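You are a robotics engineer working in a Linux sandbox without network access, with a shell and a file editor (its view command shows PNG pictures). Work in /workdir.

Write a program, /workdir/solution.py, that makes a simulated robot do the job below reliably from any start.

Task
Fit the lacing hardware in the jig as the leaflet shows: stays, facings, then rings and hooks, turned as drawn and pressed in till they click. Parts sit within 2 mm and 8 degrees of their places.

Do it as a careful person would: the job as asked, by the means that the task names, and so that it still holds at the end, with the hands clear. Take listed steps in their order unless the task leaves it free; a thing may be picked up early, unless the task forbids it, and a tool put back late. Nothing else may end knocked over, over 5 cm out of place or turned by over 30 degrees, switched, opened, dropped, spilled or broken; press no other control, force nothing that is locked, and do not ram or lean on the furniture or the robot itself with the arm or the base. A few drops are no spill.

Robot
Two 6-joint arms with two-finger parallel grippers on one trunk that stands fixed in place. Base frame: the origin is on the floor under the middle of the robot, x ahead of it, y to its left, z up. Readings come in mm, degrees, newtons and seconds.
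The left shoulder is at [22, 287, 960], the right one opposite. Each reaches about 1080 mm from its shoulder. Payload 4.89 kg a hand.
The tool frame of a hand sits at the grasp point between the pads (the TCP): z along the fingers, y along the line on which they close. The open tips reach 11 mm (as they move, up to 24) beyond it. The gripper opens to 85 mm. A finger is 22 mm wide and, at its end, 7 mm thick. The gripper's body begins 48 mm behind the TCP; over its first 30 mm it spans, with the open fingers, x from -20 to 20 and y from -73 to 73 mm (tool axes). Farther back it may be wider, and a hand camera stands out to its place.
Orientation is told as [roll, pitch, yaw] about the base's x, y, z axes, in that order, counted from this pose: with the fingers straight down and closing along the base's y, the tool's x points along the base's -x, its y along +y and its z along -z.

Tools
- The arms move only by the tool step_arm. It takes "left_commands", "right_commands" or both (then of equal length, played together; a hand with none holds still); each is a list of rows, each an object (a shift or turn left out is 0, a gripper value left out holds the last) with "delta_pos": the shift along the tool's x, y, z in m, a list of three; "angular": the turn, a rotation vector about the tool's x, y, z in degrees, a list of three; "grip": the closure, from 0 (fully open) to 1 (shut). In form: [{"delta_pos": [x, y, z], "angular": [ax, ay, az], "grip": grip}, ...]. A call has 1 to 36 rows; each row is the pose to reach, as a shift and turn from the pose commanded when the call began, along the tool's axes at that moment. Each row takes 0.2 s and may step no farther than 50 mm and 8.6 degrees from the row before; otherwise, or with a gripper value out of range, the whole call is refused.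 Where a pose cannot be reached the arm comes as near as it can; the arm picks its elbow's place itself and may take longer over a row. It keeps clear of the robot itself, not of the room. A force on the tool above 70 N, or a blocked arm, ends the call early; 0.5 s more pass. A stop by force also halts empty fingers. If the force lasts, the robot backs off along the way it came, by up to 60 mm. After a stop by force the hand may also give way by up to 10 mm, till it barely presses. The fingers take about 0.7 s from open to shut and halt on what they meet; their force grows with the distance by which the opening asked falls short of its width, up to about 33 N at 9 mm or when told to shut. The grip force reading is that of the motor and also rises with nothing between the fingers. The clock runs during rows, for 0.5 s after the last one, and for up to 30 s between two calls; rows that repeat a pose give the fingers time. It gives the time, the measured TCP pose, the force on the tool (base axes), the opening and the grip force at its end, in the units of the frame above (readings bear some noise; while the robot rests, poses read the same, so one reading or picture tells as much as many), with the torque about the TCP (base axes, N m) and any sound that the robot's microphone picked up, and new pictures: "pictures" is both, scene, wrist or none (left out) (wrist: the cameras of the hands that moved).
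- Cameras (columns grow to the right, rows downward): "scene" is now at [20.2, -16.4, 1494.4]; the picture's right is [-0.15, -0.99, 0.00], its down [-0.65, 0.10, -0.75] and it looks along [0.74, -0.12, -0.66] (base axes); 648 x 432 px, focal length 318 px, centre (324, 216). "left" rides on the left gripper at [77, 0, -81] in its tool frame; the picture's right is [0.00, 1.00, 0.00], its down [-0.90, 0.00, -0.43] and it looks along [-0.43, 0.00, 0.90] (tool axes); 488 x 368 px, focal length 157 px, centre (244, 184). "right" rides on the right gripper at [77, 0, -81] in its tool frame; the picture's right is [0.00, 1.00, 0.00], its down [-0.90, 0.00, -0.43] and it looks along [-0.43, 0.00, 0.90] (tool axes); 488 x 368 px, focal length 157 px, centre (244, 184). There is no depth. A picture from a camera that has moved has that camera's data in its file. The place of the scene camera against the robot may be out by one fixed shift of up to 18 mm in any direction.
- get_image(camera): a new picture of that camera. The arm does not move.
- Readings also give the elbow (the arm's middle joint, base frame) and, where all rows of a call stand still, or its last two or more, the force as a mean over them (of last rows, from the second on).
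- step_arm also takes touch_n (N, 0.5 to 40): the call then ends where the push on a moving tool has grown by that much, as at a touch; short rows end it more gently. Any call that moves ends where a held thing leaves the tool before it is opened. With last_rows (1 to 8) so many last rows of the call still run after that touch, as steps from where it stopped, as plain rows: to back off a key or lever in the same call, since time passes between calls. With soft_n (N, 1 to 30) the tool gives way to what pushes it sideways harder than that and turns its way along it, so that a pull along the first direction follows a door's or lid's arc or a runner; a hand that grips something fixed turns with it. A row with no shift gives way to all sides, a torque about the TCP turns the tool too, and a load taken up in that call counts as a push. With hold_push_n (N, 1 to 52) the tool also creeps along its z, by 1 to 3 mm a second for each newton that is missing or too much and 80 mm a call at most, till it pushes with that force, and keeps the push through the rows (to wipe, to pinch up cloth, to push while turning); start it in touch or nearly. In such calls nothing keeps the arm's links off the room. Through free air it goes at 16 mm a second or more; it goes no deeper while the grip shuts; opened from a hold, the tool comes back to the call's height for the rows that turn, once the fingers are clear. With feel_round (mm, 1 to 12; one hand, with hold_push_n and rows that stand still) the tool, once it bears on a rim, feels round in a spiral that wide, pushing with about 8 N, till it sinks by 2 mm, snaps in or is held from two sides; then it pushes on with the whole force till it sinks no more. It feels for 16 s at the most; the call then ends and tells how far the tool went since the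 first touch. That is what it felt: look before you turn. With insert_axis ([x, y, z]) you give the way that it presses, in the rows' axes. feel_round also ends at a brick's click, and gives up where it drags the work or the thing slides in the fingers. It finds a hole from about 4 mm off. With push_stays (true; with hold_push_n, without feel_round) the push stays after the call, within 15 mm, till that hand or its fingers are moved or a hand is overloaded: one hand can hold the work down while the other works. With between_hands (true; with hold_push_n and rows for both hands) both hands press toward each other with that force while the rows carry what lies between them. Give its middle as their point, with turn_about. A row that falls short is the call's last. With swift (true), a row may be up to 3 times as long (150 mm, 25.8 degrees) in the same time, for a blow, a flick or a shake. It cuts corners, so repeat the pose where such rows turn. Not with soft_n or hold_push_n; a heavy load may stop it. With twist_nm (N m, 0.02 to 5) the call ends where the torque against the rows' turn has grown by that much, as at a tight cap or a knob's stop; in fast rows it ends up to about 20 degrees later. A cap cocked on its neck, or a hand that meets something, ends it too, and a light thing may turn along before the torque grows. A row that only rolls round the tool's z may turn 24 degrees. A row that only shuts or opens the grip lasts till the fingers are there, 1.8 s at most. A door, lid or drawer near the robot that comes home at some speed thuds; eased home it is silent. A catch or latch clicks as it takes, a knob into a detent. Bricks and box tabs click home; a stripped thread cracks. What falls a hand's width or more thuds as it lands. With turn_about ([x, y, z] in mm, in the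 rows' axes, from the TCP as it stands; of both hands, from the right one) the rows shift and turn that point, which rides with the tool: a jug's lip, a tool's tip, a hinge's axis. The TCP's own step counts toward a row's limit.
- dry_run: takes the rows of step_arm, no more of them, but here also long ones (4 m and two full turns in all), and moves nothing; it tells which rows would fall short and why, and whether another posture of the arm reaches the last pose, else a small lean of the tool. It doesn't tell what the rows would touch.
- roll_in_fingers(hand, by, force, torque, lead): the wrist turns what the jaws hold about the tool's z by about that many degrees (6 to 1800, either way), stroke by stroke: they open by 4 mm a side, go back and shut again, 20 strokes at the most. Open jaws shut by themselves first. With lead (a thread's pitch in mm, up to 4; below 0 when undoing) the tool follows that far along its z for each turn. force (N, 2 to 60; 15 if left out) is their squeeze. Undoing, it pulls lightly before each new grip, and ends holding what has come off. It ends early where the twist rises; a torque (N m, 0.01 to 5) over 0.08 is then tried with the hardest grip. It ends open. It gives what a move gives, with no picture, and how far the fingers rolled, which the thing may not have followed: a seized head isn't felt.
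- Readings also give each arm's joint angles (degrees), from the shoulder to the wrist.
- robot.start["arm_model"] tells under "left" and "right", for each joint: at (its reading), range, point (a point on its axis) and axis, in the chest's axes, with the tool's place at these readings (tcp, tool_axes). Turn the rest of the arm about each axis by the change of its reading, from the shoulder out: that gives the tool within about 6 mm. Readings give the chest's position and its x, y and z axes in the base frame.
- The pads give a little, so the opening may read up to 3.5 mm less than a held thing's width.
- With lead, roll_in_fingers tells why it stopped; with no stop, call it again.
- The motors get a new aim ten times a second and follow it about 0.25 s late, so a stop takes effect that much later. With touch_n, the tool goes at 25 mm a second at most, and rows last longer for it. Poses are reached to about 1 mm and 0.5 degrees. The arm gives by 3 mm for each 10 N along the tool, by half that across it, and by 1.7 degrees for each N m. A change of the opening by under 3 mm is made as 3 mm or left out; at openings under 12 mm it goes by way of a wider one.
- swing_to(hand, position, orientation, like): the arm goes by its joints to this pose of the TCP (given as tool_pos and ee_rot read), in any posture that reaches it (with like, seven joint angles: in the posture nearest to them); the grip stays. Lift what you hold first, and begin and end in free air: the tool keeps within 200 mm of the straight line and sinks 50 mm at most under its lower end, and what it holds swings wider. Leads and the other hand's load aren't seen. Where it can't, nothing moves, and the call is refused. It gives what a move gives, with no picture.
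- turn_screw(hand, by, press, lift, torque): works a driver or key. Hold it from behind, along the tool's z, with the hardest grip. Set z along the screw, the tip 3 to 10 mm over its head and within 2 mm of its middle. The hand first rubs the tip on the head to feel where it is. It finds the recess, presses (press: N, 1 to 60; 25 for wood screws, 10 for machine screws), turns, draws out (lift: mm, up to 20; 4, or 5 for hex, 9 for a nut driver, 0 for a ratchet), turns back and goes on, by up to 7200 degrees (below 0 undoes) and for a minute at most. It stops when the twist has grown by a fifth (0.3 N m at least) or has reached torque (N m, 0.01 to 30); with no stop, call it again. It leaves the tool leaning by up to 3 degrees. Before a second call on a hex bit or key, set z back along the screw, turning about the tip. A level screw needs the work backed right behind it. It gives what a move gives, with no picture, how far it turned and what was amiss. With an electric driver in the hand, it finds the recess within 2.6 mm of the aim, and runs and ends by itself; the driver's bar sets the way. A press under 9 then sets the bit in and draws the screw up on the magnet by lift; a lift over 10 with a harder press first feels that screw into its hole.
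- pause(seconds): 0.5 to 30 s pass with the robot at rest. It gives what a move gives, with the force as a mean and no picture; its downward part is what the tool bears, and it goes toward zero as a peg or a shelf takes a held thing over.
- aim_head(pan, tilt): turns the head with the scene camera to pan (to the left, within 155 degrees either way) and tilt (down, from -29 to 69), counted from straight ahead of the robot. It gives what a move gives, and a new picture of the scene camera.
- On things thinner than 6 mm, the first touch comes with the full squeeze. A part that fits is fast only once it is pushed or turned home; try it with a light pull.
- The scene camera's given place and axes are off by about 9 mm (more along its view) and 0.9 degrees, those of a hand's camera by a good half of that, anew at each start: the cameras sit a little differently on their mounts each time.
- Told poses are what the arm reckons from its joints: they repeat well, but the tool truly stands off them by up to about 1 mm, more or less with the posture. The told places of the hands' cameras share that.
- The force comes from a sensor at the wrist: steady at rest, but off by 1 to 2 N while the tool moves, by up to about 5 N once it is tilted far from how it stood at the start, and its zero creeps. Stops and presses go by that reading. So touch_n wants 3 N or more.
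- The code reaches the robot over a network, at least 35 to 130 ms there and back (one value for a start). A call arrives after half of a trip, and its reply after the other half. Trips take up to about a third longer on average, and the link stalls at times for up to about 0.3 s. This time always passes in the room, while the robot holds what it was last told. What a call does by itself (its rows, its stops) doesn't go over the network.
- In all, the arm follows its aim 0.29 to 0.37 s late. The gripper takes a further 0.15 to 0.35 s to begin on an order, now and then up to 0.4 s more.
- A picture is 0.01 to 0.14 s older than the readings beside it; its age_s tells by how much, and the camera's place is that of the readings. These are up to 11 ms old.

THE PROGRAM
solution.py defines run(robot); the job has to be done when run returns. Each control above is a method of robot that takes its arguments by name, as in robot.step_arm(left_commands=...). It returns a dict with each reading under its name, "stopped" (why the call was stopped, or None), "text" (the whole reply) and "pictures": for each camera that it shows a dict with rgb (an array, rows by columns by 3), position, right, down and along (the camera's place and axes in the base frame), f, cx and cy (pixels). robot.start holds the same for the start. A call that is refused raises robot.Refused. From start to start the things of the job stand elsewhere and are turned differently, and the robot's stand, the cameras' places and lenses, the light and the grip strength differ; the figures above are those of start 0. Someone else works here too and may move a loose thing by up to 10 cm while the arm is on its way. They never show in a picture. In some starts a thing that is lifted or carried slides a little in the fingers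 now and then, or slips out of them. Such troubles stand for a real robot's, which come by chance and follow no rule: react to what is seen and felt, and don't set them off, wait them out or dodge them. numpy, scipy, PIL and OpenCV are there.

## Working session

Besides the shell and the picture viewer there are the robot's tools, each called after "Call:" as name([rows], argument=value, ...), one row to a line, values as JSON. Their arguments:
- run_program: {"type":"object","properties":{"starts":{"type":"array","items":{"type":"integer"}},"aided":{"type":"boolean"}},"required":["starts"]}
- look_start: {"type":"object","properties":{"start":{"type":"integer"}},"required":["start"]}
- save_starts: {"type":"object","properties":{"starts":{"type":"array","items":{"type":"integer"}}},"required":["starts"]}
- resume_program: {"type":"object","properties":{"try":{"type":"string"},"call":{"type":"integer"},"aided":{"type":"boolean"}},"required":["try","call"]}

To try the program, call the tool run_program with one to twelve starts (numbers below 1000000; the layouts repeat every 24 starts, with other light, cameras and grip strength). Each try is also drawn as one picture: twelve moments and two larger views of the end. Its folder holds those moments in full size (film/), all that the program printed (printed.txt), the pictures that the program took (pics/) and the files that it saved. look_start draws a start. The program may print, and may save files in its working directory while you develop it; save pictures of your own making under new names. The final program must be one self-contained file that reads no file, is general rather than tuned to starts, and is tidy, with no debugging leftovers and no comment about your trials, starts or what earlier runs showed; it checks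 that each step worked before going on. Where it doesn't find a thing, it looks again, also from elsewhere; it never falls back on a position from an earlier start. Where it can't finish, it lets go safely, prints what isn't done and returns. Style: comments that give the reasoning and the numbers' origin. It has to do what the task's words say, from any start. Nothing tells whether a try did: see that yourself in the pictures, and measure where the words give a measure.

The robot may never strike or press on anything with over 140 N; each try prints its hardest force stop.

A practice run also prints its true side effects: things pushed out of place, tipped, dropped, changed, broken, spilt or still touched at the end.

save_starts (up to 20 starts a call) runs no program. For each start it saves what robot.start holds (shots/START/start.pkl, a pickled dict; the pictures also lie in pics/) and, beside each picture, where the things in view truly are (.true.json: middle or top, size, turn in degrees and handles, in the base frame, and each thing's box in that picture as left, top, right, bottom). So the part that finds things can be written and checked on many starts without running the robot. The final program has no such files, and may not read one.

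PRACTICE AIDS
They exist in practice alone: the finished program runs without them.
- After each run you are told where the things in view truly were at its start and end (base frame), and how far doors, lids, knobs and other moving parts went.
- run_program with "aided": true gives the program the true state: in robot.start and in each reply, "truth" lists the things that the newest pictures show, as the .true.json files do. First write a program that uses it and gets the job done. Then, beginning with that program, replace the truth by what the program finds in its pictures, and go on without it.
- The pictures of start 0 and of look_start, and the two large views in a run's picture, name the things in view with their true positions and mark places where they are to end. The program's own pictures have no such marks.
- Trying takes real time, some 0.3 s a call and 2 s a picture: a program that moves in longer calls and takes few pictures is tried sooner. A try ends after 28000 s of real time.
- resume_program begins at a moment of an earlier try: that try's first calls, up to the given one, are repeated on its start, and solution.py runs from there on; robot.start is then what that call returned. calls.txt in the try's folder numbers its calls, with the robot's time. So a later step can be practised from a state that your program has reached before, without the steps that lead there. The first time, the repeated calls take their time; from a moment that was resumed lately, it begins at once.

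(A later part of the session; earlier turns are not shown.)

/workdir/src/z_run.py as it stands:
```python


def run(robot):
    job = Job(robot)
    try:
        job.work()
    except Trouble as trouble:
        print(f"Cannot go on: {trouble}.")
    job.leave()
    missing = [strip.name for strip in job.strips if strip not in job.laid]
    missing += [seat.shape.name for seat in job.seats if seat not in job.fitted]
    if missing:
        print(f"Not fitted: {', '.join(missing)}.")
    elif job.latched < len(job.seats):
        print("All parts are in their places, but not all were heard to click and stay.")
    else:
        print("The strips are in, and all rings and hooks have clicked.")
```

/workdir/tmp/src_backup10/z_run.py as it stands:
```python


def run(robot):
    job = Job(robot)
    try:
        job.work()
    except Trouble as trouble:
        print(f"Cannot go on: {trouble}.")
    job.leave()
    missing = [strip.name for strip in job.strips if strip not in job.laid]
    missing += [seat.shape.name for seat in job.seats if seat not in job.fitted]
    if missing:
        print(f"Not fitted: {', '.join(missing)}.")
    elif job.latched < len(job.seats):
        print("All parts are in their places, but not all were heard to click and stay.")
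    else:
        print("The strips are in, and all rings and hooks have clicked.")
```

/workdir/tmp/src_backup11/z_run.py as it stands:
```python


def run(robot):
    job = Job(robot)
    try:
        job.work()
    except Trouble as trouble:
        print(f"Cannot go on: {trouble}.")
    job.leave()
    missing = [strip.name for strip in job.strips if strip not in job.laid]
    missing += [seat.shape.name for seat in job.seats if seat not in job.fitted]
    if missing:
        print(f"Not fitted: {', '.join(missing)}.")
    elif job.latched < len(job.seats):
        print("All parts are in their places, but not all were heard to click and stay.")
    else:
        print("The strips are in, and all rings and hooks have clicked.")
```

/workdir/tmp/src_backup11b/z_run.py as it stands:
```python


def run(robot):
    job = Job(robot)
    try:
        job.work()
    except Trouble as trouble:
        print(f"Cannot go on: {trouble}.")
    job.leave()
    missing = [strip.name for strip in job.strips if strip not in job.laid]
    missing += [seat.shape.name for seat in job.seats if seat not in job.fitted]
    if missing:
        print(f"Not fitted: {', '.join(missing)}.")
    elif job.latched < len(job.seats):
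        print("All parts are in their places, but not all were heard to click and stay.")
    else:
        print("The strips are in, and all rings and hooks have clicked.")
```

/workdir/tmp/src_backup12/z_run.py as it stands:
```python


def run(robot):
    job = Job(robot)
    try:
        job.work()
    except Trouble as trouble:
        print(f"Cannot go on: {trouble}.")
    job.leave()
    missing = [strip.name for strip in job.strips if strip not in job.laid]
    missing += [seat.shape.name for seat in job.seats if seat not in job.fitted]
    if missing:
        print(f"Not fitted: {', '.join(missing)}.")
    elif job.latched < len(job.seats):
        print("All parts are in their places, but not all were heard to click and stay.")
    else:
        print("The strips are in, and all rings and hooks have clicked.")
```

```bash
cd /workdir && diff <(cat tmp/src_backup11/[a-y]_*.py tmp/src_backup11/z_run.py) solution.py; cat tmp/u1.py
```

```text
284,285c284,285
< def match_board(view, span, yaws):
<     """Where in a view the board lies, by its colours: the correlation and its pose."""
---
> def match_board(views, strips, span, yaws):
>     """Where some views show the board with its strips, by their colours: the correlation and the board's pose."""
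296,299c296,298
<     shapes = [(s["rack_x"], RACK_Y, s["colour"]) for s in STRIPS.values()] + [(ROW_X, 0, STEEL)]
<     for (x, y, colour), side in itertools.product(shapes, (-1, 1)):
<         corners = ((STRIP_OUTLINE + (x, y)) * (side, 1) - (xs[0], ys[0])) / cell
<         cv2.fillPoly(drawn, [np.rint(corners[:, ::-1]).astype(np.int32)], colour)
---
>     pockets = [(carry(strip.seat, strip.corners), STEEL) for strip in strips]
>     for corners, colour in pockets + [(carry(strip.pose, strip.corners), strip.colour) for strip in strips]:
>         cv2.fillPoly(drawn, [np.rint((corners[:, 1::-1] - (ys[0], xs[0])) / cell).astype(np.int32)], colour)
306c305,306
<         seen = pattern(view.sample(points)) * view.shows(points)[..., None]
---
>         shown = np.array([view.shows(points)[..., None] for view in views])
>         seen = (shown * [pattern(view.sample(points)) for view in views]).sum(0) / np.float32(shown.sum(0).clip(1))
421c421
<         gaps = np.minimum(box_gap(centres, solids) - margin, other_work_gap(centres) - berth)
---
>         gaps = np.minimum(box_gap(centres, solids) - margin, other_work_gap(carry(self.job.slid, centres)) - berth)
640c640
<                 move = match_board(view, 60, np.arange(-6, 7, 2))[1]
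---
>                 move = match_board([view], self.job.strips, 60, np.arange(-6, 7, 2))[1]
920a921,930
>     def miss(self, seat):
>         """By how much the part is turned from a seat, and how high it stands above it."""
>         miss = inv(seat.pose) @ self.pose
>         return bearing(miss[:3, 0]), miss[2, 3]
> 
>     def stands_in(self, seat):
>         """Whether the part has its pin in a seat's hole, and faces about the right way."""
>         pin = carry(inv(seat.pose) @ self.pose, -5 * Z)
>         return norm(pin[:2]) < 3 and pin[2] < 1 and angle(self.pose[:3, 2], Z) < 20 and abs(self.miss(seat)[0]) < 35
> 
1020c1030
<         self.kind, self.side, self.thick = kind, side, STRIPS[kind]["thick"]
---
>         self.kind, self.side, self.thick, self.colour = kind, side, STRIPS[kind]["thick"], STRIPS[kind]["colour"]
1027,1029c1037,1039
<         corners = np.c_[STRIP_OUTLINE * (side, 1), np.zeros(len(STRIP_OUTLINE))]
<         sides = np.roll(corners, -1, 0) - corners
<         outline = [(corner + way * share, np.cross(Z, unit(way))) for corner, way in zip(corners, sides)
---
>         self.corners = np.c_[STRIP_OUTLINE * (side, 1), np.zeros(len(STRIP_OUTLINE))]
>         sides = np.roll(self.corners, -1, 0) - self.corners
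>         outline = [(corner + way * share, np.cross(Z, unit(way))) for corner, way in zip(self.corners, sides)
1416a1427
>         self.slid = rigid()  # the board's move on the bench since it was first found
1457c1468
<         score, found = match_board(View(picture, inv(guess) @ camera), 400, range(-30, 31, 5))
---
>         score, found = match_board([View(picture, inv(guess) @ camera)], self.strips, 400, range(-30, 31, 5))
1520,1523c1531,1534
<         move, count = fit_holes(views, rigid(), holes, doubt, 8)
<         if count < 16:
<             move = match_board(self.look_down((0, -100, 30), 250), 120, range(-15, 16, 3))[1]
<             move, count = fit_holes(views, move, holes, doubt, 8)
---
>         # The holes repeat every 24 to 45 mm, so the colours have the first word. They are good to about 10 mm.
>         rough = match_board(views, self.strips, 120, np.arange(-15, 15.1, 1.5))[1]
>         guesses = [rigid()] * int(norm(carry(rough, holes) - holes, axis=1).mean() < 15) + [rough]
>         move, count = max((fit_holes(views, guess, holes, doubt, 8) for guess in guesses), key=lambda fit: fit[1])
1527a1539
>         self.slid = self.slid @ move
1671c1683
<     def take(self, hand, way, thing, least):
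---
>     def take(self, hand, way, thing, least, lift=13):
1678c1690
<         hand.move(shift(13 * Z) @ hand.pose, stride=5)
---
>         hand.move(shift(lift * Z) @ hand.pose, stride=5)
1753c1765,1766
<         self.take(hand, way, strip, way.width - 3.5)
---
>         # It travels 18 mm above the rims: should it sag by 6 degrees, its free end still won't shove the board.
>         self.take(hand, way, strip, way.width - 3.5, max(JIG_RIM + 18 + strip.thick - strip.pose[2, 3], 13))
1757c1770
<             hand.travel(shift(Z * (over + 12)) @ way.pose @ inv(held), self.load)
---
>             hand.travel(shift(Z * (over + 17)) @ way.pose @ inv(held), self.load)
1791c1804
<                 if attempt and not strip.seated():
---
>                 if attempt:  # the pocket is only where we think if the board has not slid
1830c1843
<         hand.pinch()
---
>         hand.grip(0)
1837,1838c1850,1851
<         short = hand.measured[2, 3] - way.goal[2, 3]
<         if short > PIN + 2 or hand.grip(0) < way.width - 2:
---
>         short, wider = hand.measured[2, 3] - way.goal[2, 3], hand.grip(0) - way.width
>         if short > PIN + 2 or wider < -2:
1840,1842c1853
<         if short < 3:
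<             hand.press(22, rows=4)
<         else:  # the pin bears on the leather or on the jig
---
>         if short > 3:  # the pin bears on the leather or on the jig
1843a1855,1856
>         elif wider < .7:  # the reading is good to 0.5 mm; beyond that the part is askew, and needs a look first
>             hand.press(22, rows=4)
1906,1909c1919,1921
<         miss = inv(seat.pose) @ part.pose
<         pin, yaw = carry(miss, -5 * Z), bearing(miss[:3, 0])
<         if norm(pin[:2]) < 3 and pin[2] < 1 and angle(miss[:3, 2], Z) < 20 and abs(yaw) < 35:  # it is in its hole
<             if abs(yaw) < 4 + self.troubles(seat) and miss[2, 3] < 3.5 + self.troubles(seat):
---
>         if part.stands_in(seat):
>             yaw, high = part.miss(seat)
>             if abs(yaw) < 4 + self.troubles(seat) and high < 3.5 + self.troubles(seat):
1913c1925
<             part.pose = seat.pose @ shift(Z * max(miss[2, 3] - .6, PROUD)) @ turn(Z * yaw)
---
>             part.pose = seat.pose @ shift(Z * max(high - .6, PROUD)) @ turn(Z * yaw)
1955c1967
<         """The filled seats whose parts are not seen within the task's 2 mm and 8 degrees."""
---
>         """The filled seats whose parts are not seen within the task's 2 mm and 8 degrees, less 2 for our own error."""
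1964c1976,1993
<         return list(itertools.compress(self.fitted, (seen[:, 0] < 1) | (seen[:, 1] > 8) | (off > 2)))
---
>         return list(itertools.compress(self.fitted, (seen[:, 0] < 1) | (seen[:, 1] > 6) | (off > 2)))
> 
>     def mend(self, seat):
>         """Turns a part true if a close look shows that it has latched askew."""
>         self.fitted.remove(seat)
>         try:
>             for _ in range(3):
>                 part = self.revisit(seat)
>                 if part is None or not part.stands_in(seat) or abs(part.miss(seat)[0]) < 5:
>                     break
>                 part.pose = seat.pose @ turn(Z * part.miss(seat)[0])
>                 _, hand, way = self.choose(plan_fitting, part, seat.pose)
>                 if way is not None:
>                     self.attempt(hand, way, self.square, part, seat)
>         except Trouble as trouble:
>             self.back_off(trouble)
>         self.forget(seat)
>         self.fitted.append(seat)
1969c1998,2000
<         if self.latched < len(self.fitted):
---
>         if faults or self.latched < len(self.fitted):
>             for seat in faults:
>                 self.mend(seat)
"""end check of unaided runs: RUN:x:y ..."""
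from off import *
import json,os
seats=[Part(shape, shift(jig_holes(side, FACING_TOP)[k]) @ turn(Z * 90 * side)) for k, shape in enumerate(ROW) for side in (1, -1)]
def pics(run):
    fs=[f for f in glob.glob(f'runs/{run}/pics/*.json') if 'scene' not in f and 'true' not in f]
    return sorted(fs,key=lambda f:int(os.path.basename(f).split('_')[0]))
def loadp(f,B):
    d=json.load(open(f)); d['rgb']=cv2.imread(f[:-4]+'png')[:,:,::-1].copy()
    A=np.stack([d[k] for k in('right','down','along')],1); u,_,vt=np.linalg.svd(A)
    P=inv(B)@rigid(u@vt,d['position']); v=View(d,P,P@inv(CAMERA)); v.name=os.path.basename(f); return v
def refine(v):
    use=[s for s in seats if clarity(v,s.middle,15)>.15]
    for share,rounds,tries in((7,10,400),(1.5,8,120),(.4,6,100)):
        P=[close_up(v,s.middle) for s in use]; E=[s.shape.edges(s.pose,p,120) for s,p in zip(use,P)]
        def score(T): return sum(agreement([p],[e],T@s.pose) for s,p,e in zip(use,P,E))
        T=climb(score,rigid(),np.mean([s.middle for s in use],0),share*np.array([.1,.1,.1,.7,.7,.7]),rounds,tries)
        v.pose=inv(T)@v.pose
if __name__=='__main__':
    ims=[]
    for a in sys.argv[1:]:
        run,x,y=a.split(':'); B=shift((float(x),float(y),760))
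        V=[loadp(f,B) for f in pics(run)[-6:]]
        for v in V: refine(v)
        off=[];yaw=[];sc=[]
        for seat in seats:
            patches=[close_up(v,seat.middle,[s for s in seats if s is not seat]) for v in best_views(V,seat.middle,3)]
            s,pose=seat.shape.settle(patches, seat.pose, [1, .5], (0, 0, 4, .7, .7, 0))
            off.append(norm((pose-seat.pose)[:2,3])); yaw.append(turn_of(inv(seat.pose)@pose)[2]); sc.append(s/seat.shape.sure)
        print(run,'max off %.1f max yaw %.0f min score %.2f'%(max(off),max(np.abs(yaw)),min(sc)))
        G=plane(np.arange(62,-62,-.4),np.arange(115,-115,-.4),32)
        w=np.array([clarity(v,G)**8 for v in V]); w/=w.sum(0)+1e-12
        im=sum(k[...,None]*v.sample(G) for k,v in zip(w,V)).astype(np.uint8)
        cv2.putText(im,run[-7:],(4,14),0,.5,(255,255,0)); ims.append(im)
    sheet(ims,3)
```

```bash
cd /workdir && cp solution.py tmp/final_v2.py && ls runs | sed 's/.*start//' | sort -n | uniq | tr '\n' ' '; ls shots | tr '\n' ' '; df -h /workdir | tail -1
```

```text
0 1 2 3 4 5 6 7 8 9 10 11 12 13 14 15 16 17 18 19 20 21 25 26 27 28 29 31 32 34 35 36 37 39 41 42 44 45 48 49 50 52 53 54 55 56 57 59 62 64 73 74 75 77 78 80 81 82 0 1 10 11 2 24 25 3 4 48 5 6 7 8 9 /dev/vda        252G   11G   71G  14% /
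```

Call:
run_program(starts=[22,23,108,109,110,111,112,113,114,115])

```text
start 22: the program ran to its end; ended at 2392 s after 741 calls; force stops 0; side effects: none; picture: runs/040_start22/film.png
truly, at the start (base frame, mm): white backing stay middle [698.0, 221.0, 777.0], turned -90.0 degrees; leather facing middle [649.0, 221.0, 777.0], turned -90.0 degrees; white backing stay middle [766.0, 221.0, 777.0], turned 90.0 degrees; leather facing middle [815.0, 221.0, 777.0], turned 90.0 degrees; brass lace ring middle [667.0, -185.0, 778.0], turned -90.0 degrees; brass lace ring middle [667.0, -221.0, 778.0], turned -90.0 degrees; brass lace ring middle [844.0, -253.0, 769.0], turned 123.0 degrees; brass lace ring middle [624.0, -295.0, 765.0], turned -10.0 degrees; brass lace ring middle [616.0, -117.0, 765.0], turned 62.0 degrees; brass lace ring middle [712.0, -221.0, 778.0], turned -90.0 degrees; brass lace ring middle [712.0, -257.0, 778.0], turned -90.0 degrees; silver speed hook middle [642.0, 2.0, 774.0], turned 1.0 degrees; silver speed hook middle [645.0, -355.0, 766.0], turned -143.0 degrees; silver speed hook middle [795.0, -185.0, 779.0], turned -72.0 degrees; silver speed hook middle [620.0, -258.0, 766.0], turned -5.0 degrees; silver speed hook middle [756.0, -339.0, 769.0], turned -112.0 degrees
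truly, at the end (base frame, mm): white backing stay middle [690.0, -21.0, 785.0], turned -90.0 degrees; leather facing middle [690.0, -21.0, 788.0], turned -90.0 degrees; white backing stay middle [775.0, -21.0, 785.0], turned 90.0 degrees; leather facing middle [775.0, -21.0, 788.0], turned 90.0 degrees; brass lace ring middle [709.0, 64.0, 789.0], turned -90.0 degrees; brass lace ring middle [757.0, 40.0, 789.0], turned 91.0 degrees; brass lace ring middle [709.0, -8.0, 789.0], turned -90.0 degrees; brass lace ring middle [757.0, 16.0, 789.0], turned 90.0 degrees; brass lace ring middle [709.0, 16.0, 789.0], turned -90.0 degrees; brass lace ring middle [709.0, 40.0, 789.0], turned -90.0 degrees; brass lace ring middle [757.0, 64.0, 789.0], turned 90.0 degrees; brass lace ring middle [757.0, -8.0, 789.0], turned 91.0 degrees; silver speed hook middle [765.0, -56.0, 790.0], turned 90.0 degrees; silver speed hook middle [772.0, -104.0, 790.0], turned 90.0 degrees; black locking hook middle [764.0, -32.0, 791.0], turned 90.0 degrees; black locking hook middle [702.0, -32.0, 791.0], turned -89.0 degrees
truly, parts that move: count key slides from 0 (shut) to 6 (open) mm: -0 at the start, -0 to -0 on the way, -0 at the end; zero key slides from 0 (shut) to 6 (open) mm: -0 at the start, -0 to -0 on the way, -0 at the end; boot tongue turns from 0 (shut) to 75 (open) degrees: -0 at the start, -0 to -0 on the way, -0 at the end; boot tongue turns from 0 (shut) to 73 (open) degrees: -0 at the start, -0 to -0 on the way, -0 at the end; boot tongue turns from 0 (shut) to 75 (open) degrees: -0 at the start, -0 to -0 on the way, -0 at the end; detector switch slides from 0 (shut) to 16 (open) mm: 0 at the start, 0 to 0 on the way, 0 at the end; boot tongue turns from 0 (shut) to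 75 (open) degrees: -0 at the start, -0 to -0 on the way, -0 at the end
trying again: something slipped out of the right hand
trying again: something slipped out of the right hand
The strips are in, and all rings and hooks have clicked.

start 23: the program ran to its end; ended at 4897 s after 1325 calls; force stops 0; side effects: none; picture: runs/040_start23/film.png
truly, at the start (base frame, mm): white backing stay middle [748.0, 271.0, 777.0], turned -90.0 degrees; leather facing middle [699.0, 271.0, 777.0], turned -90.0 degrees; white backing stay middle [816.0, 271.0, 777.0], turned 90.0 degrees; leather facing middle [865.0, 271.0, 777.0], turned 90.0 degrees; brass lace ring middle [717.0, -171.0, 778.0], turned -90.0 degrees; brass lace ring middle [907.0, -257.0, 768.0], turned -31.0 degrees; brass lace ring middle [658.0, -140.0, 765.0], turned 101.0 degrees; brass lace ring middle [655.0, -207.0, 768.0], turned 143.0 degrees; brass lace ring middle [669.0, -16.0, 765.0], turned -168.0 degrees; brass lace ring middle [741.0, -109.0, 773.0], turned 96.0 degrees; silver speed hook middle [862.0, -296.0, 766.0], turned -81.0 degrees; silver speed hook middle [776.0, -102.0, 774.0], turned 2.0 degrees; silver speed hook middle [804.0, -285.0, 766.0], turned 90.0 degrees; silver speed hook middle [687.0, -284.0, 768.0], turned -117.0 degrees; black locking hook middle [836.0, -290.0, 768.0], turned -126.0 degrees; black locking hook middle [737.0, -307.0, 767.0], turned -155.0 degrees
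truly, at the end (base frame, mm): leather facing middle [740.0, 28.0, 788.0], turned -90.0 degrees; white backing stay middle [825.0, 30.0, 785.0], turned 90.0 degrees; leather facing middle [825.0, 29.0, 788.0], turned 90.0 degrees; silver speed hook middle [821.0, -53.0, 790.0], turned 90.0 degrees; silver speed hook middle [817.0, -29.0, 790.0], turned 90.0 degrees; silver speed hook middle [744.0, -55.0, 790.0], turned -91.0 degrees; silver speed hook middle [814.0, -5.0, 790.0], turned 90.0 degrees; black locking hook middle [752.0, 17.0, 791.0], turned -90.0 degrees
truly, parts that move: detector switch slides from 0 (shut) to 16 (open) mm: 0 at the start, 0 to 0 on the way, 0 at the end; zero key slides from 0 (shut) to 6 (open) mm: -0 at the start, -0 to -0 on the way, -0 at the end; count key slides from 0 (shut) to 6 (open) mm: -0 at the start, -0 to -0 on the way, -0 at the end; boot tongue turns from 0 (shut) to 75 (open) degrees: -0 at the start, -0 to -0 on the way, -0 at the end; boot tongue turns from 0 (shut) to 75 (open) degrees: -0 at the start, -0 to -0 on the way, -0 at the end; boot tongue turns from 0 (shut) to 75 (open) degrees: -0 at the start, -0 to -0 on the way, -0 at the end; boot tongue turns from 0 (shut) to 73 (open) degrees: -0 at the start, -0 to -0 on the way, -0 at the end; boot tongue turns from 0 (shut) to 67 (open) degrees: -0 at the start, -0 to -0 on the way, -0 at the end
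The strips are in, and all rings and hooks have clicked.

start 108: the program ran to its end; ended at 2624 s after 819 calls; force stops 0; side effects: none; picture: runs/040_start108/film.png
truly, at the start (base frame, mm): white backing stay middle [698.0, 271.0, 777.0], turned -90.0 degrees; leather facing middle [649.0, 271.0, 777.0], turned -90.0 degrees; white backing stay middle [766.0, 271.0, 777.0], turned 90.0 degrees; leather facing middle [815.0, 271.0, 777.0], turned 90.0 degrees; brass lace ring middle [855.0, -131.0, 768.0], turned -10.0 degrees; brass lace ring middle [667.0, -171.0, 778.0], turned -90.0 degrees; brass lace ring middle [618.0, 27.0, 765.0], turned -38.0 degrees; brass lace ring middle [837.0, -238.0, 765.0], turned 38.0 degrees; brass lace ring middle [795.0, -178.0, 778.0], turned 180.0 degrees; brass lace ring middle [681.0, -294.0, 765.0], turned -132.0 degrees; brass lace ring middle [712.0, -207.0, 778.0], turned -90.0 degrees; brass lace ring middle [642.0, -209.0, 778.0], turned -78.0 degrees; silver speed hook middle [750.0, -171.0, 779.0], turned -90.0 degrees; silver speed hook middle [843.0, -63.0, 769.0], turned 16.0 degrees; silver speed hook middle [609.0, -97.0, 766.0], turned -135.0 degrees; black locking hook middle [622.0, -175.0, 769.0], turned 180.0 degrees
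truly, at the end (base frame, mm): leather facing middle [690.0, 29.0, 788.0], turned -90.0 degrees; leather facing middle [775.0, 29.0, 788.0], turned 90.0 degrees; brass lace ring middle [708.0, 42.0, 789.0], turned -90.0 degrees; brass lace ring middle [708.0, 114.0, 789.0], turned -90.0 degrees; brass lace ring middle [708.0, 67.0, 789.0], turned -89.0 degrees; brass lace ring middle [708.0, 90.0, 789.0], turned -90.0 degrees; silver speed hook middle [698.0, -30.0, 790.0], turned -90.0 degrees; silver speed hook middle [771.0, -54.0, 790.0], turned 90.0 degrees; black locking hook middle [764.0, 18.0, 791.0], turned 90.0 degrees; black locking hook middle [702.0, 18.0, 791.0], turned -90.0 degrees; leaflet middle [723.0, 613.0, 893.0], turned -90.0 degrees
truly, parts that move: boot tongue turns from 0 (shut) to 75 (open) degrees: -0 at the start, -0 to -0 on the way, -0 at the end; count key slides from 0 (shut) to 6 (open) mm: -0 at the start, -0 to -0 on the way, -0 at the end; detector switch slides from 0 (shut) to 16 (open) mm: 0 at the start, 0 to 0 on the way, 0 at the end; zero key slides from 0 (shut) to 6 (open) mm: -0 at the start, -0 to -0 on the way, -0 at the end; boot tongue turns from 0 (shut) to 75 (open) degrees: -0 at the start, -0 to -0 on the way, -0 at the end; boot tongue turns from 0 (shut) to 75 (open) degrees: -0 at the start, -0 to -0 on the way, -0 at the end
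trying again: the fingers shut on 0.0 mm, not 11.8
trying again: something slipped out of the right hand
trying again: something slipped out of the left hand
trying again: something slipped out of the right hand
The strips are in, and all rings and hooks have clicked.

start 109: the program ran to its end; ended at 2755 s after 879 calls; force stops 0; side effects: none; picture: runs/040_start109/film.png
truly, at the start (base frame, mm): white backing stay middle [748.0, 321.0, 777.0], turned -90.0 degrees; leather facing middle [699.0, 321.0, 777.0], turned -90.0 degrees; white backing stay middle [816.0, 321.0, 777.0], turned 90.0 degrees; leather facing middle [865.0, 321.0, 777.0], turned 90.0 degrees; brass lace ring middle [717.0, -85.0, 778.0], turned -90.0 degrees; brass lace ring middle [717.0, -121.0, 778.0], turned -90.0 degrees; brass lace ring middle [661.0, -220.0, 769.0], turned -51.0 degrees; brass lace ring middle [841.0, -232.0, 765.0], turned -54.0 degrees; brass lace ring middle [887.0, 24.0, 768.0], turned 121.0 degrees; brass lace ring middle [686.0, 26.0, 768.0], turned -114.0 degrees; brass lace ring middle [903.0, -235.0, 768.0], turned -22.0 degrees; brass lace ring middle [807.0, -123.0, 778.0], turned -110.0 degrees; silver speed hook middle [760.0, -247.0, 766.0], turned -34.0 degrees; silver speed hook middle [758.0, -55.0, 774.0], turned 80.0 degrees; silver speed hook middle [677.0, 101.0, 770.0], turned -176.0 degrees; silver speed hook middle [845.0, -157.0, 779.0], turned -54.0 degrees
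truly, at the end (base frame, mm): leather facing middle [740.0, 79.0, 788.0], turned -90.0 degrees; leather facing middle [825.0, 79.0, 788.0], turned 90.0 degrees; brass lace ring middle [758.0, 164.0, 789.0], turned -90.0 degrees; brass lace ring middle [758.0, 116.0, 789.0], turned -90.0 degrees; brass lace ring middle [807.0, 116.0, 789.0], turned 89.0 degrees; brass lace ring middle [758.0, 140.0, 789.0], turned -90.0 degrees; brass lace ring middle [758.0, 92.0, 789.0], turned -91.0 degrees; silver speed hook middle [750.0, 44.0, 790.0], turned -90.0 degrees; silver speed hook middle [815.0, 44.0, 790.0], turned 88.0 degrees; black locking hook middle [814.0, 68.0, 791.0], turned 91.0 degrees; black locking hook middle [751.0, 68.0, 791.0], turned -90.0 degrees
truly, parts that move: boot tongue turns from 0 (shut) to 75 (open) degrees: -0 at the start, -0 to -0 on the way, -0 at the end; detector switch slides from 0 (shut) to 16 (open) mm: 0 at the start, 0 to 0 on the way, 0 at the end; count key slides from 0 (shut) to 6 (open) mm: -0 at the start, -0 to -0 on the way, -0 at the end; zero key slides from 0 (shut) to 6 (open) mm: -0 at the start, -0 to -0 on the way, -0 at the end; boot tongue turns from 0 (shut) to 75 (open) degrees: -0 at the start, -0 to -0 on the way, -0 at the end; boot tongue turns from 0 (shut) to 75 (open) degrees: -0 at the start, -0 to -0 on the way, -0 at the end
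trying again: something slipped out of the left hand
trying again: something slipped out of the right hand
trying again: something slipped out of the right hand
trying again: something slipped out of the right hand
The strips are in, and all rings and hooks have clicked.

start 110: the program ran to its end; ended at 2096 s after 673 calls; force stops 0; side effects: none; picture: runs/040_start110/film.png
truly, at the start (base frame, mm): white backing stay middle [748.0, 271.0, 777.0], turned -90.0 degrees; leather facing middle [699.0, 271.0, 777.0], turned -90.0 degrees; white backing stay middle [816.0, 271.0, 777.0], turned 90.0 degrees; leather facing middle [865.0, 271.0, 777.0], turned 90.0 degrees; brass lace ring middle [717.0, -135.0, 778.0], turned -90.0 degrees; brass lace ring middle [683.0, -302.0, 768.0], turned -158.0 degrees; brass lace ring middle [750.0, -284.0, 764.0], turned 84.0 degrees; brass lace ring middle [670.0, -58.0, 765.0], turned -155.0 degrees; brass lace ring middle [762.0, -135.0, 778.0], turned -90.0 degrees; brass lace ring middle [762.0, -171.0, 778.0], turned -90.0 degrees; brass lace ring middle [668.0, -164.0, 768.0], turned 10.0 degrees; brass lace ring middle [762.0, -243.0, 778.0], turned -90.0 degrees; black locking hook middle [845.0, -243.0, 780.0], turned -90.0 degrees; setting jig middle [782.0, 30.0, 778.0], turned -90.0 degrees; hardware kit board middle [782.0, 55.0, 769.0], turned -90.0 degrees
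truly, at the end (base frame, mm): leather facing middle [740.0, 29.0, 788.0], turned -90.0 degrees; white backing stay middle [825.0, 29.0, 785.0], turned 90.0 degrees; leather facing middle [825.0, 29.0, 788.0], turned 90.0 degrees; brass lace ring middle [758.0, 66.0, 789.0], turned -89.0 degrees; brass lace ring middle [758.0, 114.0, 789.0], turned -90.0 degrees; brass lace ring middle [807.0, 90.0, 789.0], turned 91.0 degrees; brass lace ring middle [758.0, 90.0, 789.0], turned -89.0 degrees; silver speed hook middle [750.0, -6.0, 790.0], turned -90.0 degrees; silver speed hook middle [817.0, -30.0, 790.0], turned 90.0 degrees; silver speed hook middle [748.0, -30.0, 790.0], turned -90.0 degrees; silver speed hook middle [815.0, -6.0, 790.0], turned 91.0 degrees; black locking hook middle [752.0, 18.0, 791.0], turned -90.0 degrees; black locking hook middle [813.0, 18.0, 791.0], turned 90.0 degrees
truly, parts that move: boot tongue turns from 0 (shut) to 75 (open) degrees: -0 at the start, -0 to -0 on the way, -0 at the end; detector switch slides from 0 (shut) to 16 (open) mm: 0 at the start, 0 to 0 on the way, 0 at the end; count key slides from 0 (shut) to 6 (open) mm: -0 at the start, -0 to -0 on the way, -0 at the end; zero key slides from 0 (shut) to 6 (open) mm: -0 at the start, -0 to -0 on the way, -0 at the end
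The strips are in, and all rings and hooks have clicked.

start 111: the program ran to its end; ended at 2882 s after 920 calls; force stops 0; side effects: none; picture: runs/040_start111/film.png
truly, at the start (base frame, mm): white backing stay middle [798.0, 171.0, 777.0], turned -90.0 degrees; leather facing middle [749.0, 171.0, 777.0], turned -90.0 degrees; white backing stay middle [866.0, 171.0, 777.0], turned 90.0 degrees; leather facing middle [915.0, 171.0, 777.0], turned 90.0 degrees; brass lace ring middle [767.0, -307.0, 778.0], turned -90.0 degrees; brass lace ring middle [722.0, -316.0, 767.0], turned -83.0 degrees; brass lace ring middle [704.0, -140.0, 768.0], turned 172.0 degrees; brass lace ring middle [742.0, -265.0, 778.0], turned -66.0 degrees; brass lace ring middle [792.0, -379.0, 768.0], turned 16.0 degrees; silver speed hook middle [722.0, -223.0, 769.0], turned 130.0 degrees; silver speed hook middle [713.0, -354.0, 766.0], turned 148.0 degrees; black locking hook middle [713.0, -161.0, 767.0], turned 96.0 degrees; black locking hook middle [851.0, -308.0, 780.0], turned -133.0 degrees; hardware kit board middle [832.0, -45.0, 769.0], turned -90.0 degrees
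truly, at the end (base frame, mm): leather facing middle [790.0, -71.0, 788.0], turned -90.0 degrees; white backing stay middle [875.0, -71.0, 785.0], turned 90.0 degrees; leather facing middle [875.0, -71.0, 788.0], turned 90.0 degrees; brass lace ring middle [857.0, -34.0, 789.0], turned 90.0 degrees; brass lace ring middle [808.0, -10.0, 789.0], turned -89.0 degrees; brass lace ring middle [857.0, -10.0, 789.0], turned 90.0 degrees; silver speed hook middle [800.0, -106.0, 790.0], turned -89.0 degrees; silver speed hook middle [798.0, -130.0, 790.0], turned -89.0 degrees
truly, parts that move: boot tongue turns from 0 (shut) to 75 (open) degrees: -0 at the start, -0 to -0 on the way, -0 at the end; boot tongue turns from 0 (shut) to 75 (open) degrees: -0 at the start, -0 to -0 on the way, -0 at the end; boot tongue turns from 0 (shut) to 73 (open) degrees: -0 at the start, -0 to -0 on the way, -0 at the end; zero key slides from 0 (shut) to 6 (open) mm: -0 at the start, -0 to -0 on the way, -0 at the end; boot tongue turns from 0 (shut) to 75 (open) degrees: -0 at the start, -0 to -0 on the way, -0 at the end; detector switch slides from 0 (shut) to 16 (open) mm: 0 at the start, 0 to 0 on the way, 0 at the end; count key slides from 0 (shut) to 6 (open) mm: -0 at the start, -0 to -0 on the way, -0 at the end
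trying again: something slipped out of the right hand
trying again: something slipped out of the right hand
trying again: something slipped out of the right hand
The strips are in, and all rings and hooks have clicked.

start 112: the program ran to its end; ended at 2231 s after 714 calls; force stops 0; side effects: none; picture: runs/040_start112/film.png
truly, at the start (base frame, mm): white backing stay middle [748.0, 321.0, 777.0], turned -90.0 degrees; leather facing middle [699.0, 321.0, 777.0], turned -90.0 degrees; white backing stay middle [816.0, 321.0, 777.0], turned 90.0 degrees; leather facing middle [865.0, 321.0, 777.0], turned 90.0 degrees; brass lace ring middle [659.0, -27.0, 768.0], turned -29.0 degrees; brass lace ring middle [670.0, -167.0, 765.0], turned -149.0 degrees; brass lace ring middle [717.0, -157.0, 778.0], turned -90.0 degrees; brass lace ring middle [798.0, -128.0, 778.0], turned 162.0 degrees; brass lace ring middle [762.0, -85.0, 778.0], turned -90.0 degrees; brass lace ring middle [762.0, -121.0, 778.0], turned -90.0 degrees; brass lace ring middle [773.0, -240.0, 765.0], turned 156.0 degrees; silver speed hook middle [686.0, 71.0, 774.0], turned -105.0 degrees; silver speed hook middle [668.0, -219.0, 766.0], turned -40.0 degrees; silver speed hook middle [662.0, -59.0, 766.0], turned 107.0 degrees; black locking hook middle [891.0, 32.0, 767.0], turned -5.0 degrees; boot tongue middle [923.0, -505.0, 869.0], turned to -0.0 degrees (shut 0.0, open 75.0)
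truly, at the end (base frame, mm): leather facing middle [740.0, 79.0, 788.0], turned -90.0 degrees; leather facing middle [825.0, 79.0, 788.0], turned 90.0 degrees; brass lace ring middle [758.0, 140.0, 789.0], turned -89.0 degrees; brass lace ring middle [758.0, 164.0, 789.0], turned -90.0 degrees; brass lace ring middle [758.0, 116.0, 789.0], turned -89.0 degrees; silver speed hook middle [821.0, -4.0, 790.0], turned 89.0 degrees; silver speed hook middle [817.0, 20.0, 790.0], turned 90.0 degrees
truly, parts that move: boot tongue turns from 0 (shut) to 75 (open) degrees: -0 at the start, -0 to -0 on the way, -0 at the end; zero key slides from 0 (shut) to 6 (open) mm: -0 at the start, -0 to -0 on the way, -0 at the end; count key slides from 0 (shut) to 6 (open) mm: -0 at the start, -0 to -0 on the way, -0 at the end; detector switch slides from 0 (shut) to 16 (open) mm: 0 at the start, 0 to 0 on the way, 0 at the end; boot tongue turns from 0 (shut) to 75 (open) degrees: -0 at the start, -0 to -0 on the way, -0 at the end; boot tongue turns from 0 (shut) to 75 (open) degrees: -0 at the start, -0 to -0 on the way, -0 at the end; boot tongue turns from 0 (shut) to 73 (open) degrees: -0 at the start, -0 to -0 on the way, -0 at the end
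trying again: the fingers shut on 2.6 mm, not 20.8
trying again: something slipped out of the left hand
The strips are in, and all rings and hooks have clicked.

start 113: the program ran to its end; ended at 2967 s after 925 calls; force stops 0; side effects: none; picture: runs/040_start113/film.png
truly, at the start (base frame, mm): white backing stay middle [748.0, 321.0, 777.0], turned -90.0 degrees; leather facing middle [699.0, 321.0, 777.0], turned -90.0 degrees; white backing stay middle [816.0, 321.0, 777.0], turned 90.0 degrees; leather facing middle [865.0, 321.0, 777.0], turned 90.0 degrees; brass lace ring middle [667.0, 124.0, 765.0], turned 62.0 degrees; brass lace ring middle [663.0, 21.0, 768.0], turned 130.0 degrees; brass lace ring middle [666.0, -134.0, 765.0], turned -167.0 degrees; brass lace ring middle [762.0, -85.0, 778.0], turned -90.0 degrees; brass lace ring middle [681.0, -162.0, 769.0], turned -84.0 degrees; brass lace ring middle [653.0, -73.0, 766.0], turned 101.0 degrees; brass lace ring middle [790.0, -250.0, 768.0], turned 173.0 degrees; silver speed hook middle [658.0, 48.0, 766.0], turned 156.0 degrees; silver speed hook middle [682.0, -241.0, 766.0], turned 95.0 degrees; black locking hook middle [760.0, -232.0, 770.0], turned 8.0 degrees; setting jig middle [782.0, 80.0, 778.0], turned -90.0 degrees; hardware kit board middle [782.0, 105.0, 769.0], turned -90.0 degrees
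truly, at the end (base frame, mm): white backing stay middle [740.0, 79.0, 785.0], turned -90.0 degrees; leather facing middle [740.0, 79.0, 788.0], turned -90.0 degrees; white backing stay middle [825.0, 79.0, 785.0], turned 90.0 degrees; leather facing middle [825.0, 79.0, 788.0], turned 90.0 degrees; brass lace ring middle [807.0, 92.0, 789.0], turned 89.0 degrees; brass lace ring middle [759.0, 163.0, 789.0], turned -92.0 degrees; brass lace ring middle [758.0, 139.0, 789.0], turned -90.0 degrees; brass lace ring middle [758.0, 91.0, 789.0], turned -90.0 degrees; brass lace ring middle [758.0, 115.0, 789.0], turned -91.0 degrees; silver speed hook middle [814.0, 44.0, 790.0], turned 89.0 degrees; silver speed hook middle [817.0, 20.0, 790.0], turned 89.0 degrees; silver speed hook middle [747.0, 20.0, 790.0], turned -91.0 degrees; silver speed hook middle [743.0, -4.0, 790.0], turned -90.0 degrees; silver speed hook middle [821.0, -4.0, 790.0], turned 91.0 degrees; silver speed hook middle [750.0, 44.0, 790.0], turned -90.0 degrees; black locking hook middle [813.0, 68.0, 791.0], turned 90.0 degrees
truly, parts that move: zero key slides from 0 (shut) to 6 (open) mm: -0 at the start, -0 to -0 on the way, -0 at the end; count key slides from 0 (shut) to 6 (open) mm: -0 at the start, -0 to -0 on the way, -0 at the end; boot tongue turns from 0 (shut) to 75 (open) degrees: -0 at the start, -0 to -0 on the way, -0 at the end; boot tongue turns from 0 (shut) to 73 (open) degrees: -0 at the start, -0 to -0 on the way, -0 at the end; boot tongue turns from 0 (shut) to 75 (open) degrees: -0 at the start, -0 to -0 on the way, -0 at the end; detector switch slides from 0 (shut) to 16 (open) mm: 0 at the start, 0 to 0 on the way, 0 at the end
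trying again: something slipped out of the left hand
trying again: something slipped out of the right hand
trying again: something slipped out of the left hand
trying again: the silver hook does not stand in the fingers as it should
The strips are in, and all rings and hooks have clicked.

start 114: the program ran to its end; ended at 2585 s after 829 calls; force stops 0; side effects: none; picture: runs/040_start114/film.png
truly, at the start (base frame, mm): white backing stay middle [798.0, 121.0, 777.0], turned -90.0 degrees; leather facing middle [749.0, 121.0, 777.0], turned -90.0 degrees; white backing stay middle [866.0, 121.0, 777.0], turned 90.0 degrees; leather facing middle [915.0, 121.0, 777.0], turned 90.0 degrees; brass lace ring middle [948.0, -432.0, 765.0], turned -95.0 degrees; brass lace ring middle [857.0, -259.0, 773.0], turned 100.0 degrees; brass lace ring middle [845.0, -397.0, 778.0], turned 133.0 degrees; brass lace ring middle [724.0, -336.0, 769.0], turned 13.0 degrees; brass lace ring middle [731.0, -99.0, 768.0], turned -107.0 degrees; brass lace ring middle [726.0, -273.0, 767.0], turned -132.0 degrees; silver speed hook middle [798.0, -432.0, 770.0], turned 35.0 degrees; silver speed hook middle [718.0, -414.0, 766.0], turned 45.0 degrees; silver speed hook middle [872.0, -454.0, 766.0], turned 9.0 degrees; silver speed hook middle [739.0, -188.0, 774.0], turned 74.0 degrees; black locking hook middle [895.0, -357.0, 780.0], turned -90.0 degrees; black locking hook middle [895.0, -393.0, 780.0], turned -90.0 degrees
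truly, at the end (base frame, mm): white backing stay middle [790.0, -121.0, 785.0], turned -90.0 degrees; leather facing middle [790.0, -121.0, 788.0], turned -90.0 degrees; white backing stay middle [875.0, -121.0, 785.0], turned 90.0 degrees; leather facing middle [875.0, -121.0, 788.0], turned 90.0 degrees
truly, parts that move: boot tongue turns from 0 (shut) to 75 (open) degrees: -0 at the start, -0 to -0 on the way, -0 at the end; detector switch slides from 0 (shut) to 16 (open) mm: 0 at the start, 0 to 0 on the way, 0 at the end; zero key slides from 0 (shut) to 6 (open) mm: -0 at the start, -0 to -0 on the way, -0 at the end; count key slides from 0 (shut) to 6 (open) mm: -0 at the start, -0 to -0 on the way, -0 at the end; boot tongue turns from 0 (shut) to 75 (open) degrees: -0 at the start, -0 to -0 on the way, -0 at the end; boot tongue turns from 0 (shut) to 75 (open) degrees: -0 at the start, -0 to -0 on the way, -0 at the end; boot tongue turns from 0 (shut) to 73 (open) degrees: -0 at the start, -0 to -0 on the way, -0 at the end
trying again: something slipped out of the right hand
trying again: something slipped out of the right hand
trying again: something slipped out of the right hand
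trying again: the black hook has moved in the fingers
trying again: something slipped out of the right hand
trying again: something slipped out of the right hand
The strips are in, and all rings and hooks have clicked.

start 115: the program ran to its end; ended at 2458 s after 790 calls; force stops 0; side effects: none; picture: runs/040_start115/film.png
truly, at the start (base frame, mm): white backing stay middle [648.0, 171.0, 777.0], turned -90.0 degrees; leather facing middle [599.0, 171.0, 777.0], turned -90.0 degrees; white backing stay middle [716.0, 171.0, 777.0], turned 90.0 degrees; leather facing middle [765.0, 171.0, 777.0], turned 90.0 degrees; brass lace ring middle [617.0, -235.0, 778.0], turned -90.0 degrees; brass lace ring middle [576.0, -257.0, 765.0], turned -156.0 degrees; brass lace ring middle [617.0, -307.0, 778.0], turned -90.0 degrees; brass lace ring middle [561.0, -180.0, 765.0], turned 103.0 degrees; brass lace ring middle [802.0, -170.0, 765.0], turned 19.0 degrees; brass lace ring middle [774.0, -390.0, 768.0], turned 110.0 degrees; brass lace ring middle [569.0, -355.0, 765.0], turned -138.0 degrees; brass lace ring middle [662.0, -343.0, 778.0], turned -90.0 degrees; silver speed hook middle [804.0, 49.0, 766.0], turned -77.0 degrees; silver speed hook middle [803.0, 9.0, 766.0], turned -40.0 degrees; silver speed hook middle [800.0, -411.0, 766.0], turned -75.0 degrees; silver speed hook middle [824.0, -326.0, 766.0], turned 11.0 degrees
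truly, at the end (base frame, mm): white backing stay middle [640.0, -71.0, 785.0], turned -90.0 degrees; leather facing middle [640.0, -71.0, 788.0], turned -90.0 degrees; white backing stay middle [726.0, -71.0, 785.0], turned 90.0 degrees; leather facing middle [726.0, -71.0, 788.0], turned 90.0 degrees; brass lace ring middle [659.0, 14.0, 789.0], turned -90.0 degrees; brass lace ring middle [708.0, -34.0, 789.0], turned 90.0 degrees; brass lace ring middle [659.0, -10.0, 789.0], turned -90.0 degrees; brass lace ring middle [708.0, -58.0, 789.0], turned 90.0 degrees; brass lace ring middle [659.0, -58.0, 789.0], turned -90.0 degrees; brass lace ring middle [659.0, -34.0, 789.0], turned -90.0 degrees; brass lace ring middle [708.0, 14.0, 789.0], turned 90.0 degrees; silver speed hook middle [648.0, -130.0, 790.0], turned -90.0 degrees; silver speed hook middle [718.0, -130.0, 790.0], turned 89.0 degrees; black locking hook middle [714.0, -82.0, 791.0], turned 90.0 degrees; black locking hook middle [652.0, -82.0, 791.0], turned -90.0 degrees; leaflet middle [693.0, 513.0, 893.0], turned -91.0 degrees
truly, parts that move: detector switch slides from 0 (shut) to 16 (open) mm: 0 at the start, 0 to 0 on the way, 0 at the end; boot tongue turns from 0 (shut) to 75 (open) degrees: -0 at the start, -0 to -0 on the way, -0 at the end; count key slides from 0 (shut) to 6 (open) mm: -0 at the start, -0 to -0 on the way, -0 at the end; zero key slides from 0 (shut) to 6 (open) mm: -0 at the start, -0 to -0 on the way, -0 at the end; boot tongue turns from 0 (shut) to 75 (open) degrees: -0 at the start, -0 to -0 on the way, -0 at the end; boot tongue turns from 0 (shut) to 75 (open) degrees: -0 at the start, -0 to -0 on the way, -0 at the end; boot tongue turns from 0 (shut)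 to 73 (open) degrees: -0 at the start, -0 to -0 on the way, -0 at the end
The strips are in, and all rings and hooks have clicked.
```

```bash
cd /workdir && PYTHONPATH=$PYTHONPATH:. python3 tmp/u1.py 040_start22:732:-20 040_start23:782:30 040_start108:732:30 040_start109:782:80 040_start110:782:30 040_start111:832:-70 040_start112:782:80 040_start113:782:80 040_start114:832:-120 040_start115:682:-70
```

```text
040_start22 max off 0.3 max yaw 1 min score 1.29
040_start23 max off 0.5 max yaw 3 min score 1.28
040_start108 max off 0.5 max yaw 0 min score 1.37
040_start109 max off 0.5 max yaw 3 min score 1.35
040_start110 max off 0.2 max yaw 1 min score 1.31
040_start111 max off 0.5 max yaw 3 min score 1.23
040_start112 max off 0.6 max yaw 1 min score 1.39
040_start113 max off 0.5 max yaw 2 min score 1.41
040_start114 max off 0.5 max yaw 2 min score 1.28
040_start115 max off 0.5 max yaw 2 min score 1.33
```

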